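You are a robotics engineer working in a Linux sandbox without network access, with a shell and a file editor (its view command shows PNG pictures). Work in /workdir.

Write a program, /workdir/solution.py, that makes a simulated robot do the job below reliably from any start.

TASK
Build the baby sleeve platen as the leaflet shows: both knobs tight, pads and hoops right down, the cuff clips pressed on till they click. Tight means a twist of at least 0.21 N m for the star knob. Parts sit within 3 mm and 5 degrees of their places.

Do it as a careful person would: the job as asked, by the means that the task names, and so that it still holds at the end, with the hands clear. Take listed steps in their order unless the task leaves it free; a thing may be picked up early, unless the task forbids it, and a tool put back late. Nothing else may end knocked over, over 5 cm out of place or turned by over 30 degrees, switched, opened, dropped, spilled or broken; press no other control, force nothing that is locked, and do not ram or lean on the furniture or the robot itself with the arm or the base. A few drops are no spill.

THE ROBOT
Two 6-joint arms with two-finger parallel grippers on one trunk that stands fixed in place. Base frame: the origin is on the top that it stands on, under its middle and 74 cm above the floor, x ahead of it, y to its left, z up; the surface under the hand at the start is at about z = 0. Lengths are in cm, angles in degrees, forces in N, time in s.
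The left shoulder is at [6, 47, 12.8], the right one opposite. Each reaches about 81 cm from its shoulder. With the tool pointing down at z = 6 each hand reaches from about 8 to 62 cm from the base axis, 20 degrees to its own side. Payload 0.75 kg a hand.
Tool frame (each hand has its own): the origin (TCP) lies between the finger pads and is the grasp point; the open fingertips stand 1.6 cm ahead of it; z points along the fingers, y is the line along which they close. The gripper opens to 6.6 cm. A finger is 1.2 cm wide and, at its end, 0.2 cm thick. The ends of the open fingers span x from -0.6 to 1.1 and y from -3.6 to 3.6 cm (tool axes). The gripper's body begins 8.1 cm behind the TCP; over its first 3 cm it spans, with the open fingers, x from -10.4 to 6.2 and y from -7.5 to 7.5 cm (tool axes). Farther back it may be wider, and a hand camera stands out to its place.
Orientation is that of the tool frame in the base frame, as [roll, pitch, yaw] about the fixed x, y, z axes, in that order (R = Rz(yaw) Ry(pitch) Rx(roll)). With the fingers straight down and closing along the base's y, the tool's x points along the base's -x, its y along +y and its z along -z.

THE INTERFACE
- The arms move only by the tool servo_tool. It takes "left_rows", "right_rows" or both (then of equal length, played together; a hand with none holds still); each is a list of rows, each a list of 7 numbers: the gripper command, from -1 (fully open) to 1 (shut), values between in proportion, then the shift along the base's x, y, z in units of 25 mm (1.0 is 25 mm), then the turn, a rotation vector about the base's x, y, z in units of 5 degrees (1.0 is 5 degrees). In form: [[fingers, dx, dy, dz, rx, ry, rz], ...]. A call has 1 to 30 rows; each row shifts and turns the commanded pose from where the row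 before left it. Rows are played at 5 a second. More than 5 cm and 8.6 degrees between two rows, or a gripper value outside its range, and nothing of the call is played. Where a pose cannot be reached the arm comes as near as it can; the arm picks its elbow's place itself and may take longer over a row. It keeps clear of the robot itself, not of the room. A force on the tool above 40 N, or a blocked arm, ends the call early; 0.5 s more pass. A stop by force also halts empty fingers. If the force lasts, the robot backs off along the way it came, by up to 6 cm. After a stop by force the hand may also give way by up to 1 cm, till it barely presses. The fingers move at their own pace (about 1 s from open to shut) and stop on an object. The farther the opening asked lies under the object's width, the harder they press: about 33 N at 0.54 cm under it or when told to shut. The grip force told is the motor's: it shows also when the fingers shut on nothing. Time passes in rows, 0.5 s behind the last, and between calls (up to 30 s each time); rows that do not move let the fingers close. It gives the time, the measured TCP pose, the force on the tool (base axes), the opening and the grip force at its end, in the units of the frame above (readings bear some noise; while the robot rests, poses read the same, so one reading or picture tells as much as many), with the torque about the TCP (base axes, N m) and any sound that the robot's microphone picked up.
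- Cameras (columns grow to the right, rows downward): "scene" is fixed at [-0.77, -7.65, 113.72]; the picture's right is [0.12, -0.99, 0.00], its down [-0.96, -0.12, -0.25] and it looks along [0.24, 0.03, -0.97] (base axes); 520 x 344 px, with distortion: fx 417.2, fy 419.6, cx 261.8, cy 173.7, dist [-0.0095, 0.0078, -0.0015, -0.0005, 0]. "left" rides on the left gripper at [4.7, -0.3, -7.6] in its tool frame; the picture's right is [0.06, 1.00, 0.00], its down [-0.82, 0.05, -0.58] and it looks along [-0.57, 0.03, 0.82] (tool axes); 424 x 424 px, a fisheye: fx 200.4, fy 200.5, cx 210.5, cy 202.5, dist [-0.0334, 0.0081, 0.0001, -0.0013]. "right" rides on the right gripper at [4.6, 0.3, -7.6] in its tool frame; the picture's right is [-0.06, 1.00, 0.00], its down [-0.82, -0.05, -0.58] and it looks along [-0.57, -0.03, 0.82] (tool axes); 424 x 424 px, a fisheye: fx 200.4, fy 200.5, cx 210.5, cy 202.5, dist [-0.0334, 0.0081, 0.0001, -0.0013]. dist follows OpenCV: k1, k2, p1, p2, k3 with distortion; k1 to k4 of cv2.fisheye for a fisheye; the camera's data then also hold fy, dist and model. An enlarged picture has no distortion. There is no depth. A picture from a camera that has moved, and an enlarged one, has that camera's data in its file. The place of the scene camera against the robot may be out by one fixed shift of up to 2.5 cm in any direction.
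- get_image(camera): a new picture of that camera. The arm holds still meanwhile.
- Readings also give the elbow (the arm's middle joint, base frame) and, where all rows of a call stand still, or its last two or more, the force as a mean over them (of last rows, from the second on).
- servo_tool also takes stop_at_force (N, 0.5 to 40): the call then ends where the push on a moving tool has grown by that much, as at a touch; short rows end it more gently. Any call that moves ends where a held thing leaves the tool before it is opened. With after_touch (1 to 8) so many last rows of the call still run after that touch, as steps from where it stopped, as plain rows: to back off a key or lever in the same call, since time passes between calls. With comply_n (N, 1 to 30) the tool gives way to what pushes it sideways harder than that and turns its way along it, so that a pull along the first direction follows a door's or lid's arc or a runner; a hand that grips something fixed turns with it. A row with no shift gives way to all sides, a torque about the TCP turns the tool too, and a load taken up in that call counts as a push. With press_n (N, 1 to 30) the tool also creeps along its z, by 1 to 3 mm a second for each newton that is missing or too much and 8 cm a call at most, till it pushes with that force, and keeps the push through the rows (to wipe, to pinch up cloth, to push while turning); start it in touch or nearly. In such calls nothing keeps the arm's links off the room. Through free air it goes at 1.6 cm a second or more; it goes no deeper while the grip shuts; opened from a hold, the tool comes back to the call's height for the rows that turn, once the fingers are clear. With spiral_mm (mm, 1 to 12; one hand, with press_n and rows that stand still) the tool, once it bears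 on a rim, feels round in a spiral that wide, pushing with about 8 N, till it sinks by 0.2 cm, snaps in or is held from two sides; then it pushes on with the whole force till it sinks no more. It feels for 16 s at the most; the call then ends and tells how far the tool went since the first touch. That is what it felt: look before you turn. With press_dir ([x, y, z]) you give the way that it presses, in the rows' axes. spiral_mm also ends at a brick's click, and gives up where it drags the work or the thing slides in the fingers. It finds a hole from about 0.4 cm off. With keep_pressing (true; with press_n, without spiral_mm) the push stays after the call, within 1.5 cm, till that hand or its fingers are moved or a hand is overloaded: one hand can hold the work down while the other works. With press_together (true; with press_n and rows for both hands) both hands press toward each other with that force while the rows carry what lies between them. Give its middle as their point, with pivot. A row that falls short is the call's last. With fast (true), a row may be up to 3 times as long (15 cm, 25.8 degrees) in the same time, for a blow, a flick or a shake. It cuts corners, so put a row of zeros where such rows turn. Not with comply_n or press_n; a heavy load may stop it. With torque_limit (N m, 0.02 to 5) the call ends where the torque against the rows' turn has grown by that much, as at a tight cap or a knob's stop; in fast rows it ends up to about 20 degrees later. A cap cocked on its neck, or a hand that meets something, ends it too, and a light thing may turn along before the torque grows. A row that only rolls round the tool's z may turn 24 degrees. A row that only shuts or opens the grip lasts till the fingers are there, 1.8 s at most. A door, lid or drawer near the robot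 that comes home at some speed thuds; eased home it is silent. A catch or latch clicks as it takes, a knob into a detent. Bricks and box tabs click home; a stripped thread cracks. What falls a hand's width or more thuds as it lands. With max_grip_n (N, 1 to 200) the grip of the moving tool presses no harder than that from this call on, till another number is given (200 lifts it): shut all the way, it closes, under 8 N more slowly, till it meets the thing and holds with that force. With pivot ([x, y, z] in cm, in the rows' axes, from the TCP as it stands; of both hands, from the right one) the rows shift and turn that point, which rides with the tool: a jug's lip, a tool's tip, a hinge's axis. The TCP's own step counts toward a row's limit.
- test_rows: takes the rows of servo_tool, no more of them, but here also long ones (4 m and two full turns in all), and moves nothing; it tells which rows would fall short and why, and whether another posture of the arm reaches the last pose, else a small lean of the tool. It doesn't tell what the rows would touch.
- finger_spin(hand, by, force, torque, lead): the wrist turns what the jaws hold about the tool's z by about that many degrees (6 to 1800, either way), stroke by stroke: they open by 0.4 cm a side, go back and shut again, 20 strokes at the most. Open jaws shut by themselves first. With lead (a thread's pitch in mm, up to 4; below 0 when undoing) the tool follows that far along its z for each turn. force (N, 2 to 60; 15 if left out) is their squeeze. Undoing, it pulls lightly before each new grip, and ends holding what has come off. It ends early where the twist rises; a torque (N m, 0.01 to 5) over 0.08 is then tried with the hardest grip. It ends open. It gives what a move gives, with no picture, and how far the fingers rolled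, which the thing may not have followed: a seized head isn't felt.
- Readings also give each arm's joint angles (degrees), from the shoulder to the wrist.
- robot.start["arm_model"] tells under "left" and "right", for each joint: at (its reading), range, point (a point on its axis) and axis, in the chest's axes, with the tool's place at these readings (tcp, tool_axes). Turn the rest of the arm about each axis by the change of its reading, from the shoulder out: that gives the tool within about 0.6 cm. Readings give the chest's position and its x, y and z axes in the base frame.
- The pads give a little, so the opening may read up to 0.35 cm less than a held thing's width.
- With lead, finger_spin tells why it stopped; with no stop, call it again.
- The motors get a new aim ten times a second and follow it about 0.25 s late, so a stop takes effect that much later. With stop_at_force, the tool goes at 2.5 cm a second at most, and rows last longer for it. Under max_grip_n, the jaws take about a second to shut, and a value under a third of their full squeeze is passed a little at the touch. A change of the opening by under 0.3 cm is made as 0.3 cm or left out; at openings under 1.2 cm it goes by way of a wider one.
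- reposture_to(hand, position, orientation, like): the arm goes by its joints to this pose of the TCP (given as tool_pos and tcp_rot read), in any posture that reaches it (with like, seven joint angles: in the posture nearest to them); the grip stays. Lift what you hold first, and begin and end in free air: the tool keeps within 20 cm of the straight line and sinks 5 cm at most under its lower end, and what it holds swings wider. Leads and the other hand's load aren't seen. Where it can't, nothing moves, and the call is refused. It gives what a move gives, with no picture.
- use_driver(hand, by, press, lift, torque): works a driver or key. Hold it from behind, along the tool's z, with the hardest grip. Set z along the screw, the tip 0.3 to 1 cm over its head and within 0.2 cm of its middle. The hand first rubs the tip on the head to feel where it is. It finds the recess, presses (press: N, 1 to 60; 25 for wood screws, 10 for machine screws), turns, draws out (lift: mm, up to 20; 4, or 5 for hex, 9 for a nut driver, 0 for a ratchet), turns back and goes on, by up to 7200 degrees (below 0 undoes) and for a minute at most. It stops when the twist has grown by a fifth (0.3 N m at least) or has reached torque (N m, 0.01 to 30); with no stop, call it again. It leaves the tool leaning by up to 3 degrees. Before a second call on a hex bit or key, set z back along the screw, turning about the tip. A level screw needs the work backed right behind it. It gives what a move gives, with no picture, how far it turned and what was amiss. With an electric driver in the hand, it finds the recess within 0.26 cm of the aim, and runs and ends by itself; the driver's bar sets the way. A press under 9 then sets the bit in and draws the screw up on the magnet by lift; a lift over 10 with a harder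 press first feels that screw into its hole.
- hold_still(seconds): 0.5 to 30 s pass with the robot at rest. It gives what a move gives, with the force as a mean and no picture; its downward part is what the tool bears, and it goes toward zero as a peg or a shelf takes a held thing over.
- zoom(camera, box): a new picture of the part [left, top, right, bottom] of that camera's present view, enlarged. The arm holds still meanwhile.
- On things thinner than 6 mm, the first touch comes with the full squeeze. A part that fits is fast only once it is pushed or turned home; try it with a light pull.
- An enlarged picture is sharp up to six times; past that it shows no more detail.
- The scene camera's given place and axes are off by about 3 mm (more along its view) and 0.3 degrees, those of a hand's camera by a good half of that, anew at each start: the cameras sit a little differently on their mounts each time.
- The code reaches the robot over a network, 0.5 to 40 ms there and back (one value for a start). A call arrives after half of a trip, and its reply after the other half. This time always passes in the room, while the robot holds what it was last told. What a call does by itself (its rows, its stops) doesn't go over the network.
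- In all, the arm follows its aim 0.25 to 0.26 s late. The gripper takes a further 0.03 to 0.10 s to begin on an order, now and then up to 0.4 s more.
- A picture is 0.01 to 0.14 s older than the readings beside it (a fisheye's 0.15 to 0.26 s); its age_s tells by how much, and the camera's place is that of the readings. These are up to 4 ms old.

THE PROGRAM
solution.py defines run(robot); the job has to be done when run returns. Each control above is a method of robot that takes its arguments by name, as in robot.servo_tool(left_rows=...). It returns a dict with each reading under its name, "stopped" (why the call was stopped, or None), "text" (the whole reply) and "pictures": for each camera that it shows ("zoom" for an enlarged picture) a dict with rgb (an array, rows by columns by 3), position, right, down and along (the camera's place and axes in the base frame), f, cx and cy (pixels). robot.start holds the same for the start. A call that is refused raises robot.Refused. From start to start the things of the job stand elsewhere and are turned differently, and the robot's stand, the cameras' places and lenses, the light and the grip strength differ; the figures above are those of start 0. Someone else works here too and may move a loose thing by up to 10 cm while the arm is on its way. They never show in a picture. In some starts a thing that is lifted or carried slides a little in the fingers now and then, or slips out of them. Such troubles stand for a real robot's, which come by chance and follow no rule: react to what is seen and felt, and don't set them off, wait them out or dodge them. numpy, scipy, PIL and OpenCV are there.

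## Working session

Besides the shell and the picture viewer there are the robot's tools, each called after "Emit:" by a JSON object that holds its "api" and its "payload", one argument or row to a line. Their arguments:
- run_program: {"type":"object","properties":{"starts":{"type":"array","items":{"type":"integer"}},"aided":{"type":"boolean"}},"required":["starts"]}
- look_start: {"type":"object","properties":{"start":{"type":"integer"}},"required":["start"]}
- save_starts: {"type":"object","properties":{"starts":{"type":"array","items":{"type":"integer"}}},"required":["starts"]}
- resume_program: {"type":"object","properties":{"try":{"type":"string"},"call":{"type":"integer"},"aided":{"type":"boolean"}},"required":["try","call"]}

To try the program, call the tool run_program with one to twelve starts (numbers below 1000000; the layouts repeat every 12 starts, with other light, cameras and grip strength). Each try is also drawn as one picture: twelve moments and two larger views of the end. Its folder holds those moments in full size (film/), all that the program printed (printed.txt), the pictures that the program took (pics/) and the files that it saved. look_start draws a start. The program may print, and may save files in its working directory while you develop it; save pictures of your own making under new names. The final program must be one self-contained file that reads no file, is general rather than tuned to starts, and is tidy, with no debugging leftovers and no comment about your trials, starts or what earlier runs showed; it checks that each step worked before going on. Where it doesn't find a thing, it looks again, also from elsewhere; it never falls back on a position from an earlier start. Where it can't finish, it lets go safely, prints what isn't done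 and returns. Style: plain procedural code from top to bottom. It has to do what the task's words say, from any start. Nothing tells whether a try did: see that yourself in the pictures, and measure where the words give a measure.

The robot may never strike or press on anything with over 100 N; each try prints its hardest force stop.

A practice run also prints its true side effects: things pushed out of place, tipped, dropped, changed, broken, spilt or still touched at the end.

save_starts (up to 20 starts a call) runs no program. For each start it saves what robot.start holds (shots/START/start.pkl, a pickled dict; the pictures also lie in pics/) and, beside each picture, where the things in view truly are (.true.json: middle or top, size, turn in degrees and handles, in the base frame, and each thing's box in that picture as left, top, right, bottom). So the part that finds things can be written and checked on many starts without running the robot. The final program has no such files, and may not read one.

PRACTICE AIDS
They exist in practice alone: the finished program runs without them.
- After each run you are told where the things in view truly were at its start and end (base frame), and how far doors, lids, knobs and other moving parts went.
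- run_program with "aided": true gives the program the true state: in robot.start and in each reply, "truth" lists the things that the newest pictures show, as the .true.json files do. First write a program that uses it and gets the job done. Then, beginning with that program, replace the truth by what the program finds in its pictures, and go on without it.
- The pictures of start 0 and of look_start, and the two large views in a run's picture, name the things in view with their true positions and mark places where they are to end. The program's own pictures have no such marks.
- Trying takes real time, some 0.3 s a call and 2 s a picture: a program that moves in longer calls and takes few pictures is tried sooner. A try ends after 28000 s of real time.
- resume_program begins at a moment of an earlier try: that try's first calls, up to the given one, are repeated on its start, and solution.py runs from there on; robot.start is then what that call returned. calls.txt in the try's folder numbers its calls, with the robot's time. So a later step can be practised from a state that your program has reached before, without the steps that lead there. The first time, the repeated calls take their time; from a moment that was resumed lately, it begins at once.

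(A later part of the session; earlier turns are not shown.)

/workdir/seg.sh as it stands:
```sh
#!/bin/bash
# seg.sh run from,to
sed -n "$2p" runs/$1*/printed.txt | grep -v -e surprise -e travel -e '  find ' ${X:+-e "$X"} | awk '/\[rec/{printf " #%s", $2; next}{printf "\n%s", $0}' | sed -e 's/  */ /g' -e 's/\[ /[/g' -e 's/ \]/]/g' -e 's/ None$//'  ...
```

```bash
cd /workdir; W=200 ./seg.sh 027 776,846; X=orient W=200 ./seg.sh 027 925,982
```

```text
 MARK 23 knob held call 663
 view (array([0., 0.]), (0.05))
 orient left [-0.21 0.17 -0.26 0.53 0.22 -0.05] 0.68 567 sd [0.01 0.01 0.03 0.1 0.07 0.05] #190
 load knob [-0.04 0.04 -0.22 0.43 -0.27 0.16] 0.89 130 #191 #192
 support [-0.01 -0.02 0.11 0.22 -0.05 -0.12] 0.79 110 [0.02 0.02 0.04 0.23 0.21 0.12]
 steered [-0.02 -0.06 0.02] [-0.1 -0.1 0.3]
 load knob [-0.03 0.04 -0.24 0.29 -0.19 0.18] 0.88 129 #193 #194
 support [-0.04 -0.01 -0.01 0.25 0.01 0.16] 0.79 114 [0.02 0.02 0.04 0.23 0.22 0.11]
 steered [-0.02 -0.01 -0.03] [-0.1 0. 0.1]
 lower [-0.07 -0.09 -0.09 -0.18 0.17 0.08] [-0.2, 0.2, 5.2]
 load knob [-0.01 0.03 -0.24 0.01 -0.49 0.25] 0.9 133 #195
 state [[-0.07, 0.1, 0.52]] [0.4 0.5 0.]
 MARK 24 knob on call 675
 stroke 168.0 [22.04 16.28 8.63] None NOW ["left joints allow a turn about the tool's z of: [0.0, -340.0]"] ([-0.5, -1.3, 2.3], [-0.04, -0.19, 0.06], 2.76) #196
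 knob [0.06 -0.02 0.04 -0.77 -1.17 -0.27] 0.85 150 [22.01 16.31 6.16]
 steered [0.07 0.01 -0.01] [-0.1 -0.3 0.3]
 stroke 166.0 [22.04 16.24 8.72] None NOW ["left joints allow a turn about the tool's z of: [0.0, -340.0]"] ([0.5, -2.5, -0.1], [0.06, -0.06, 0.07], 2.74) #197
 knob [-0.01 0.08 -0.08 -0.26 -0.16 0.05] 0.88 151 [22.05 16.29 6.06]
 steered [0.04 0.07 -0.09] [-0.2 0.3 -0.4]
 stroke 166.0 [21.93 16.36 8.56] None NOW ["left joints allow a turn about the tool's z of: [0.0, -340.0]"] ([0.3, -0.7, -0.4], [0.16, -0.02, 0.07], 2.81) #198
 knob [-0.02 -0.04 -0.05 -1.23 0.42 0.74] 0.86 148 [21.98 16.33 5.99]
 steered [-0.02 0.05 0.12] [-0.1 0.5 -0.2]
 stroke 167.0 [21.99 16.31 8.69] None NOW ["left joints allow a turn about the tool's z of: [0.0, -340.0]"] ([0.5, -1.1, 0.2], [0.21, -0.09, 0.08], 2.74) #199
 knob [-0.1 0.01 -0.06 -0.86 -0.16 1.67] 0.87 149 [21.95 16.38 5.91]
 steered [-0.04 0. -0.04] [0. -0.2 0.]
 stroke 166.0 [21.99 16.26 8.5] None NOW ["left joints allow a turn about the tool's z of: [0.0, -340.0]"] ([1.7, -2.7, 0.7], [0.05, -0.06, 0.03], 2.76) #200
 knob [-0.11 0.05 -0.11 -0.77 0.04 2.68] 0.88 151 [21.95 16.39 5.83]
 steered [-0.05 -0.01 -0.04] [-0.1 0.6 -0.4]
 stroke 167.0 [21.99 16.3 8.2] None NOW ["left joints allow a turn about the tool's z of: [0.0, -340.0]"] ([0.1, -1.7, 2.9], [0.19, -0.03, 0.04], 2.76) #201
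 knob [-0.04 -0.06 0.09 -1.31 -0. -2.92] 0.85 147 [21.96 16.39 5.74]
 steered [-0.02 -0.01 0.02] [-0.1 0.3 -0.1]
 stroke 166.0 [21.93 16.31 8.2] None NOW ["left joints allow a turn about the tool's z of: [0.0, -340.0]"] ([-1.7, 0.8, 4.6], [-0.15, 0.31, 0.07], 2.74) #202
 knob [0. -0.05 0.11 -0.97 -0.45 -0.32] 0.84 144 [21.93 16.38 5.69]
 steered [0.07 0.01 -0.] [-0.2 -0. -0.2]
 stroke 166.0 [22.05 16.23 8.26] None NOW ["left joints allow a turn about the tool's z of: [0.0, -340.0]"] ([0.3, -1.6, 1.1], [-0.12, 0.17, 0.24], 2.74) #203
 knob [-0.12 0.15 0. -0.35 -0.71 13.39] 0.84 144 [21.92 16.35 5.66]
 steered [-0.07 0.01 -0.06] [0. -0.2 -0.1]
 stroke -132.0 [21.95 16.35 8.23] stopped in row 3 (left hand): the torque grew by the amount asked; the commanded pose is now the measured one NOW ["left joints allow a turn about the tool's z of: [3
 MARK 25 tight call 748
 final -132.1 NOW ["left joints allow a turn about the tool's z of: [300.0, -40.0]"] ([0.3, 0.0, 0.0], [0.0, 0.06, 0.01], 2.74)
 final -132.1 NOW ["left joints allow a turn about the tool's z of: [300.0, -40.0]"] ([-0.2, 0.5, -0.4], [-0.01, 0.06, 0.16], 2.74)
 final -131.2 NOW ["left joints allow a turn about the tool's z of: [300.0, -40.0]"] ([-0.6, 1.2, -0.4], [-0.05, -0.08, 0.28], 2.74)
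 final -130.5 NOW ["left joints allow a turn about the tool's z of: [300.0, -40.0]"] ([0.2, 0.2, -0.5], [-0.09, -0.11, 0.28], 2.74)
 final -130.0 NOW ["left joints allow a turn about the tool's z of: [300.0, -40.0]"] ([0.4, 0.6, 0.1], [-0.05, -0.13, 0.31], 2.74)
 final -129.1 NOW ["left joints allow a turn about the tool's z of: [300.0, -40.0]"] ([-0.4, -0.2, -0.3], [-0.07, -0.18, 0.31], 2.74)
 final -128.3 NOW ["left joints allow a turn about the tool's z of: [300.0, -40.0]"] ([-0.5, -0.6, 0.3], [-0.13, -0.21, 0.32], 2.76)
 final -127.9 NOW ["left joints allow a turn about the tool's z of: [300.0, -40.0]"] ([-0.2, 0.0, -0.8], [-0.1, -0.16, 0.36], 2.76)
 orient left [-0. -0.08 -0.18 0.05 -0.09 0.2] 0.69 600 sd [0.01 0.01 0.02 0.08 0.08 0.03] #204 #205
 support [0.03 -0.05 -0.01 -0.03 0.01 0.28] 0.72 56 [0.03 0.02 0.06 0.28 0.3 0.2] #206
 inspect knob 0.73 125
 state [[0.08, 0.08, 0.02]] [-0.4 0.3 -4.3]

 support [-0.06 -0.05 0.03 -0.12 0.03 -0.01] 0.7 86 [0.02 0.02 0.04 0.2 0.19 0.1]
 steered [0.08 0. 0.02] [0.2 -0.2 -0.1]
 lower [0.19 0.08 0.26 -0.28 -0.49 0.38] [0.1, 0.0, 1.6]
 lower [-0.02 -0.09 0.01 -0.25 -0.04 -0.05] [-1.9, 2.0, 1.0]
 load knob [0.09 0.03 -0.17 0.11 -0.06 -0.03] 0.89 132 #228
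 state [[-0.08, -0.07, 0.61]] [-0.2 0.1 0.1]
 MARK 30 knob on call 831
 stroke 168.0 [27.85 9.46 8.49] None NOW ["left joints allow a turn about the tool's z of: [0.0, -340.0]"] ([-0.3, 1.7, -0.2], [0.01, 0.02, 0.08], 2.76) #229
 knob [0.06 0.01 -0.07 -0.2 -1.02 1.4] 0.82 144 [27.79 9.5 5.97]
 steered [-0. -0.03 0.02] [-0.3 0.3 0.1]
 stroke 166.0 [27.88 9.4 8.47] None NOW ["left joints allow a turn about the tool's z of: [0.0, -340.0]"] ([0.4, 0.1, 5.3], [0.15, -0.01, 0.05], 2.74) #230
 knob [-0.07 -0. 0.01 -0.49 -0.43 -2.55] 0.82 145 [27.8 9.51 5.86]
 steered [-0.01 -0.01 0.01] [-0.1 0.2 0.]
 stroke 166.0 [27.86 9.44 8.4] None NOW ["left joints allow a turn about the tool's z of: [0.0, -340.0]"] ([1.0, -2.3, 0.2], [0.1, -0.13, 0.05], 2.74) #231
 knob [-0.05 -0.01 -0.04 -1.19 0.24 -0.62] 0.83 143 [27.82 9.53 5.76]
 steered [0.09 0.03 -0.01] [-0.3 0.3 0.2]
 stroke 167.0 [27.77 9.53 8.27] None NOW ["left joints allow a turn about the tool's z of: [0.0, -340.0]"] ([-0.3, 0.2, 3.9], [0.15, -0.04, 0.08], 2.81) #232
 knob [0.01 -0.02 0.01 -1.13 -0.26 0.74] 0.82 141 [27.77 9.51 5.69]
 steered [-0.01 0.07 -0.08] [0.1 -0.2 0.1]
 stroke 166.0 [27.79 9.57 8.22] None NOW ["left joints allow a turn about the tool's z of: [0.0, -340.0]"] ([0.0, -0.9, -0.4], [0.21, -0.04, 0.05], 2.76) #233
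 knob [-0.1 0.01 -0.08 -1.01 -0.24 2.32] 0.87 150 [27.8 9.66 5.62]
 steered [-0. -0.05 0.05] [0. -0.1 -0.]
 stroke 166.0 [27.8 9.55 8.2] None NOW ["left joints allow a turn about the tool's z of: [0.0, -340.0]"] ([0.9, -2.4, 0.3], [-0.05, 0.06, 0.08], 2.76) #234
 knob [-0.01 -0.02 -0.04 -1.34 0.2 2.78] 0.84 145 [27.78 9.64 5.52]
 steered [0.06 0.03 0.05] [0. -0.3 0.2]
 stroke 167.0 [27.74 9.66 8.06] None NOW ["left joints allow a turn about the tool's z of: [0.0, -340.0]"] ([-1.2, 0.7, 6.0], [0.16, 0.05, 0.04], 2.76) #235
 knob [0.03 0.02 0.05 -0.96 -0.19 -1.33] 0.88 151 [27.79 9.69 5.45]
 steered [-0. 0.03 0.] [0.2 0.5 0.3]
 stroke 167.0 [27.66 9.83 8.03] None NOW ["left joints allow a turn about the tool's z of: [0.0, -340.0]"] ([-0.2, -0.8, -0.4], [0.12, 0.06, 0.03], 2.74) #236
 knob [-0.04 -0.07 -0.03 -0.63 0.31 0.21] 0.87 149 [27.66 9.87 5.4]
 steered [0.04 0.01 -0.13] [-0.2 0.3 -0.3]
 stroke -29.0 [27.53 10.11 7.91] stopped in row 20 (left hand): the torque grew by the amount asked; the commanded pose is now the measured one NOW ["left joints allow a turn about the tool's z of: [2
 MARK 31 tight call 903
 final -29.5 NOW ["left joints allow a turn about the tool's z of: [200.0, -140.0]"] ([0.0, 1.2, 0.2], [0.0, 0.05, 0.05], 2.74)
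 final -29.4 NOW ["left joints allow a turn about the tool's z of: [200.0, -140.0]"] ([-0.4, 0.3, -0.7], [0.24, -0.15, 0.17], 2.74)
 final -28.5 NOW ["left joints allow a turn about the tool's z of: [200.0, -140.0]"] ([-3.3, 0.2, 0.8], [0.22, -0.11, 0.18], 2.74)
 final -28.0 NOW ["left joints allow a turn about the tool's z of: [200.0, -140.0]"] ([-1.4, 1.7, 0.2], [-0.02, 0.05, 0.22], 2.74)
 final -27.2 NOW ["left joints allow a turn about the tool's z of: [200.0, -140.0]"] ([-0.7, 1.5, -0.2], [-0.08, 0.01, 0.24], 2.74)
 final -26.8 NOW ["left joints allow a turn about the tool's z of: [200.0, -150.0]"] ([-0.7, 0.3, -0.3], [0.13, -0.03, 0.33], 2.74)
 final -25.9 NOW ["left joints allow a turn about the tool's z of: [200.0, -150.0]"] ([-1.0, 0.3, 0.0], [0.15, -0.1, 0.27], 2.74)
 final -25.4 NOW ["left joints allow a turn about the tool's z of: [200.0, -150.0]"] ([-0.5, 0.8, 0.0], [0.12, -0.08, 0.28], 2.74)
 final -24.5 NOW ["left joints allow a turn about the tool's z of: [190.0, -150.0]"] ([-0.5, -1.3, 0.1], [0.13, 0.0, 0.3], 2.74)
 final -24.0 NOW ["left joints allow a turn about the tool's z of: [190.0, -150.0]"] ([1.1, -1.4, 1.5], [0.11, -0.02, 0.33], 2.74)
 final -23.1 NOW ["left joints allow a turn about the tool's z of: [190.0, -150.0]"] ([0.4, -1.5, -0.6], [0.14, 0.01, 0.32], 2.74)
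 final -22.3 NOW ["left joints allow a turn about the tool's z of: [190.0, -150.0]"] ([0.2, 0.6, 0.6], [0.07, -0.01, 0.35], 2.76) #237
 knob [0.11 -0.12 -0.05 0.3 0.2 14.08] 0.93 160 [27.56 10.02 5.38]
Trying again: out of reach
 MARK 32 knob call 919
```

```bash
cd /workdir; ./seg.sh 027 202,256; ./seg.sh 027 455,546
```

```text
 MARK 4 riser held call 151
 view (array([3.9, -4.6]), (0.06))
 orient left [0.1 0.1 -0.18 -0.07 -0.65 -0.14] 0.78 439 sd [0.01 0.01 0.01 0.08 0.09 0.06] #33
 load riser [0.02 0.05 -0.06 0.34 -0.39 -0.76] 1.0 279 #34 #35
 support [-0.04 -0.01 -0.04 -0.41 -0.09 0.07] 0.9 335 [0.01 0.01 0.01 0.09 0.14 0.06]
 steered [0.07 0.03 0.04] [-0.3 -0.1 0.2]
 load riser [0.02 0.05 -0.06 0.54 -0.58 -0.74] 0.99 248 #36 #37
 support [0.04 0. 0.03 0.02 -0.19 -0.08] 0.77 74 [0.03 0.03 0.04 0.14 0.18 0.11]
 steered [-0.06 0.09 -0.07] [0.3 0.1 -0.]
 lower [0.12 0. 0.52 -0.04 -0.41 -0.09] [-0.1, 1.6, 1.5]
 lower [0.04 -0.1 0.09 -0.25 -0.02 0.03] [-0.4, -0.6, 2.5]
 lower [-0.06 0.06 -0.17 0.25 0.17 -0.01] [0.9, 0.2, -0.9]
 load riser [0.19 0.02 -0.1 -0.35 -8.97 0.29] 0.98 242 SLIPPED #38
 state [[0.12, -0.02, 5.32], [0.19, 0.12, 4.4]] [1.2 -8.4 -1.2]
 view (array([2.6, 6.2]), (0.06))
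 orient left [-0.01 -0.05 0.06 -0.48 -0.29 -0.14] 0.73 544 sd [0.01 0.01 0.02 0.07 0.06 0.03] #39
 load riser [-0.01 -0. -0.01 0.01 0.17 -0.02] 0.99 301 #40 #41
 support [-0.02 0.08 0.14 -0.41 0.07 -0.19] 0.8 276 [0.01 0.01 0.04 0.08 0.11 0.07]
 steered [0.08 0.22 -0.29] [0.5 0.2 -0.3]
 load riser [-0.01 -0. -0. 0.07 0.12 -0.01] 0.98 242 #42 #43
 support [0.03 -0.04 0.03 -0.04 -0.05 -0.03] 0.58 57 [0.04 0.03 0.06 0.15 0.16 0.12]
 steered [-0.03 -0.01 -0.04] [-0.1 0.4 0.3]
 lower [-0.11 -0.05 0.28 -0.25 0.01 -0.1] [0.8, -0.1, -1.3]
 lower [0.01 0.03 -0.08 0.16 0.14 0.18] [0.3, -0.9, -1.2]
 load riser [-0.01 -0. 0. 0.03 0.09 0.01] 0.98 237 #44
 state [[0.01, 0.04, 4.52], [0.01, 0.03, 4.52]] [0.2 -0. 0.2]
 lower [-0.03 -0.02 0.41 0.03 -0.06 -0.24] [0.7, -0.4, -1.5]
 lower [0.03 0.01 -0.03 -0.13 -0.02 -0.] [-0.8, 1.0, -0.2]
 load riser [-0.03 0.01 0.03 0.05 -0.15 0.13] 0.97 231 #45
 state [[0.04, -0.02, 3.16], [0.04, -0.0, 3.14]] [-0.1 -0.2 -0.1]
 lower [-0.04 -0.02 2.28 -0.2 -0.16 0.06] [-0.6, 0.0, -1.4]
 lower [-0.05 -0.01 1.34 0.28 0.23 -0.07] [0.4, -0.3, -1.1]
 lower [-0.1 0.01 0.46 0.06 0.03 0.14] [-0.3, 0.5, -1.5]
 lower [-0. 0.01 0.01 0. 0.16 -0.03] [0.2, 1.1, 1.2]
 load riser [-0.06 0. 0.01 0.05 0.08 0.08] 0.89 212 #46
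 state [[0.02, 0.02, -0.01], [0.02, 0.01, 0.02]] [0.1 0.4 0.]
 MARK 5 riser on call 207

 closed in [0.13 -0.08 0.18 0.21 0.27 0.04]
 width 3.98 33.3
 load bed [-0.18 0.02 -0.2 0.04 -0.39 0.09] 0.73 298 SLIPPED #100
 grip vs hold [-0.04 0.03 -0.07 -0.17 -0.59 0.26]
 MARK 15 bed held call 385
 view (array([-1.6, 6.5]), (0.15))
 orient left [-0.62 -0.11 0.64 1.24 0.06 1.19] 0.73 207 sd [0.06 0.08 0.1 0.31 0.23 0.29] #101
 load bed [-0.02 0.01 0.02 0.12 0.03 0.01] 0.79 375 #102 #103
 support [-0.05 -0.38 -0.02 0.02 0.27 2.47] 0.83 73 [0.02 0.07 0.07 0.28 0.17 0.19]
 steered [-0.03 0.15 -0.28] [0.3 0.3 -0.2]
 load bed [-0.01 0. 0.02 0.18 0.07 0.1] 0.8 339 #104 #105
 support [0. 0. 0. 0. 0. 0.] 0.0 0 [0.05 0.1 0.11 0.41 0.26 0.29]
 steered [-0. -0.03 -0.02] [0.1 -0.1 0.2]
 lower [0.15 0.01 0.24 -0.23 -0.33 0.22] [0.4, 0.2, -2.7]
 lower [-0.11 0.08 -0.04 0.19 -0.03 -0.12] [0.3, 0.1, -3.2]
 load bed [-0.06 0.01 0.04 0.33 2.53 0.] 0.83 345 SLIPPED #106
 state [[-0.02, 0.09, 2.12], [-0.01, 0.11, 1.83]] [0.3 -2.6 -0.1]
 view (array([-1.9, 6.4]), (0.16))
 orient left [-0.58 -0.4 0.34 1.21 -0.07 3.27] 0.72 201 sd [0.06 0.07 0.09 0.28 0.22 0.3] #107
 load bed [0. 0. 0. -0.09 0.01 -0.02] 0.79 371 #108 #109
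 support [-0.04 -0.37 -0.05 0.04 0.42 1.59] 0.78 76 [0.02 0.07 0.07 0.28 0.17 0.19]
 steered [-0.03 -0.04 0.08] [-0.4 0.1 -0.2]
 load bed [0. -0. 0. 0.1 -0.04 0.01] 0.81 341 #110 #111
 support [0. 0. 0. 0. 0. 0.] 0.0 0 [0.05 0.11 0.1 0.4 0.26 0.29]
 steered [0.02 -0.05 -0.04] [0. 0.2 -0.1]
 lower [-0.11 0.14 0.28 0.15 0.03 0.22] [1.0, -1.4, -2.2]
 lower [0.06 0.03 -0.13 0.43 0.34 0.3] [-2.6, 1.7, -1.4]
 load bed [-0.05 0. 0.02 0.1 2.57 -0.17] 0.8 339 SLIPPED #112
 state [[0.08, 0.08, 2.05], [0.08, 0.03, 1.76]] [0.7 -2.6 0.5]
 view (array([6.3, -2.2]), (0.17))
 orient left [0.17 -0.17 -0.34 0.98 0.38 3.18] 0.77 79 sd [0.1 0.04 0.09 0.64 0.41 0.35] #113
 load bed [0. 0. 0.01 0.05 0.09 -0.07] 0.74 351 #114 #115
 support [0.14 -0.05 -0.01 -0.01 0. -0.31] 0.3 19 [0.14 0.12 0.12 0.35 0.35 1.82]
 view (array([6.3, -2.2]), (0.2))
 orient left [0.09 -0.21 -0.38 0.83 0.38 3.2] 0.76 79 sd [0.09 0.04 0.08 0.61 0.39 0.33] #116
 load bed [0. 0. 0.01 0.02 0.1 -0.06] 0.73 350 #117 #118
 support [-0.03 0.01 -0. 0.01 0.01 0.05] 0.84 54 [0.14 0.12 0.11 0.34 0.35 1.82]
 steered [-0.05 0.01 0.12] [-0.5 -0.1 -0.3]
 load bed [-0. 0. 0.01 0.01 -0. 0.02] 0.79 340 #119 #120
 support [0. 0. 0. 0. 0. 0.] 0.0 0 [0.2 0.18 0.16 0.49 0.5 2.57]
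 steered [-0.02 -0.01 -0.06] [-0.1 -0. 0.1]
 lower [0.03 0.01 0.1 -0.09 -0.1 0.06] [0.4, 0.2, -2.0]
 lower [0.05 -0.01 0.01 -0.19 -0.2 -0.04] [-0.3, 0.9, -3.8]
 load bed [-0. 0. 0.01 -0.01 0.27 0.01] 0.8 344 #121
 state [[0.21, -0.08, 1.67], [0.21, -0.07, 1.64]] [-0.3 -0.3 -0.]
 lower [0.01 0.02 0.67 -0.03 0.36 0.08] [0.7, -0.3, -0.8]
 lower [0.02 -0.01 0.33 -0.16 0.14 0.3] [1.9, 3.6, 3.7]
 lower [0.02 -0.01 0.33 -0.16 0.14 0.3] [2.0, 4.4, 5.7]
 lower [0.02 -0.01 0.33 -0.16 0.14 0.3] [1.6, 3.5, 4.7]
 lower [0.02 -0.01 0.32 -0.23 0.21 0.3] [0.7, 4.3, 5.6]
 load bed [-0.01 -0. 0.01 0.09 -0.76 -0.17] 0.78 332 #122
 state [[0.13, 0.07, 0.04], [0.13, 0.03, 0.19]] [0.2 1.3 0.4]
 MARK 16 bed on call 457
 orient left [0.03 -0.48 -0.31 -1.78 -3.12 1.46] 0.72 390 sd [0.02 0.02 0.02 0.16 0.13 0.08] #123 #124
 support [0.18 0.21 -0.01 -0.03 -0.01 -0.52] 0.86 24 [0.07 0.07 0.09 0.27 0.29 0.82] #125
 inspect bed 0.65 294
 MARK 17 bar call 462
```

```bash
cd /workdir; python3 dev/v.py 027 s1.1 c3 101:0 103:01 109:1 118:01
```

```text
(no output)
```

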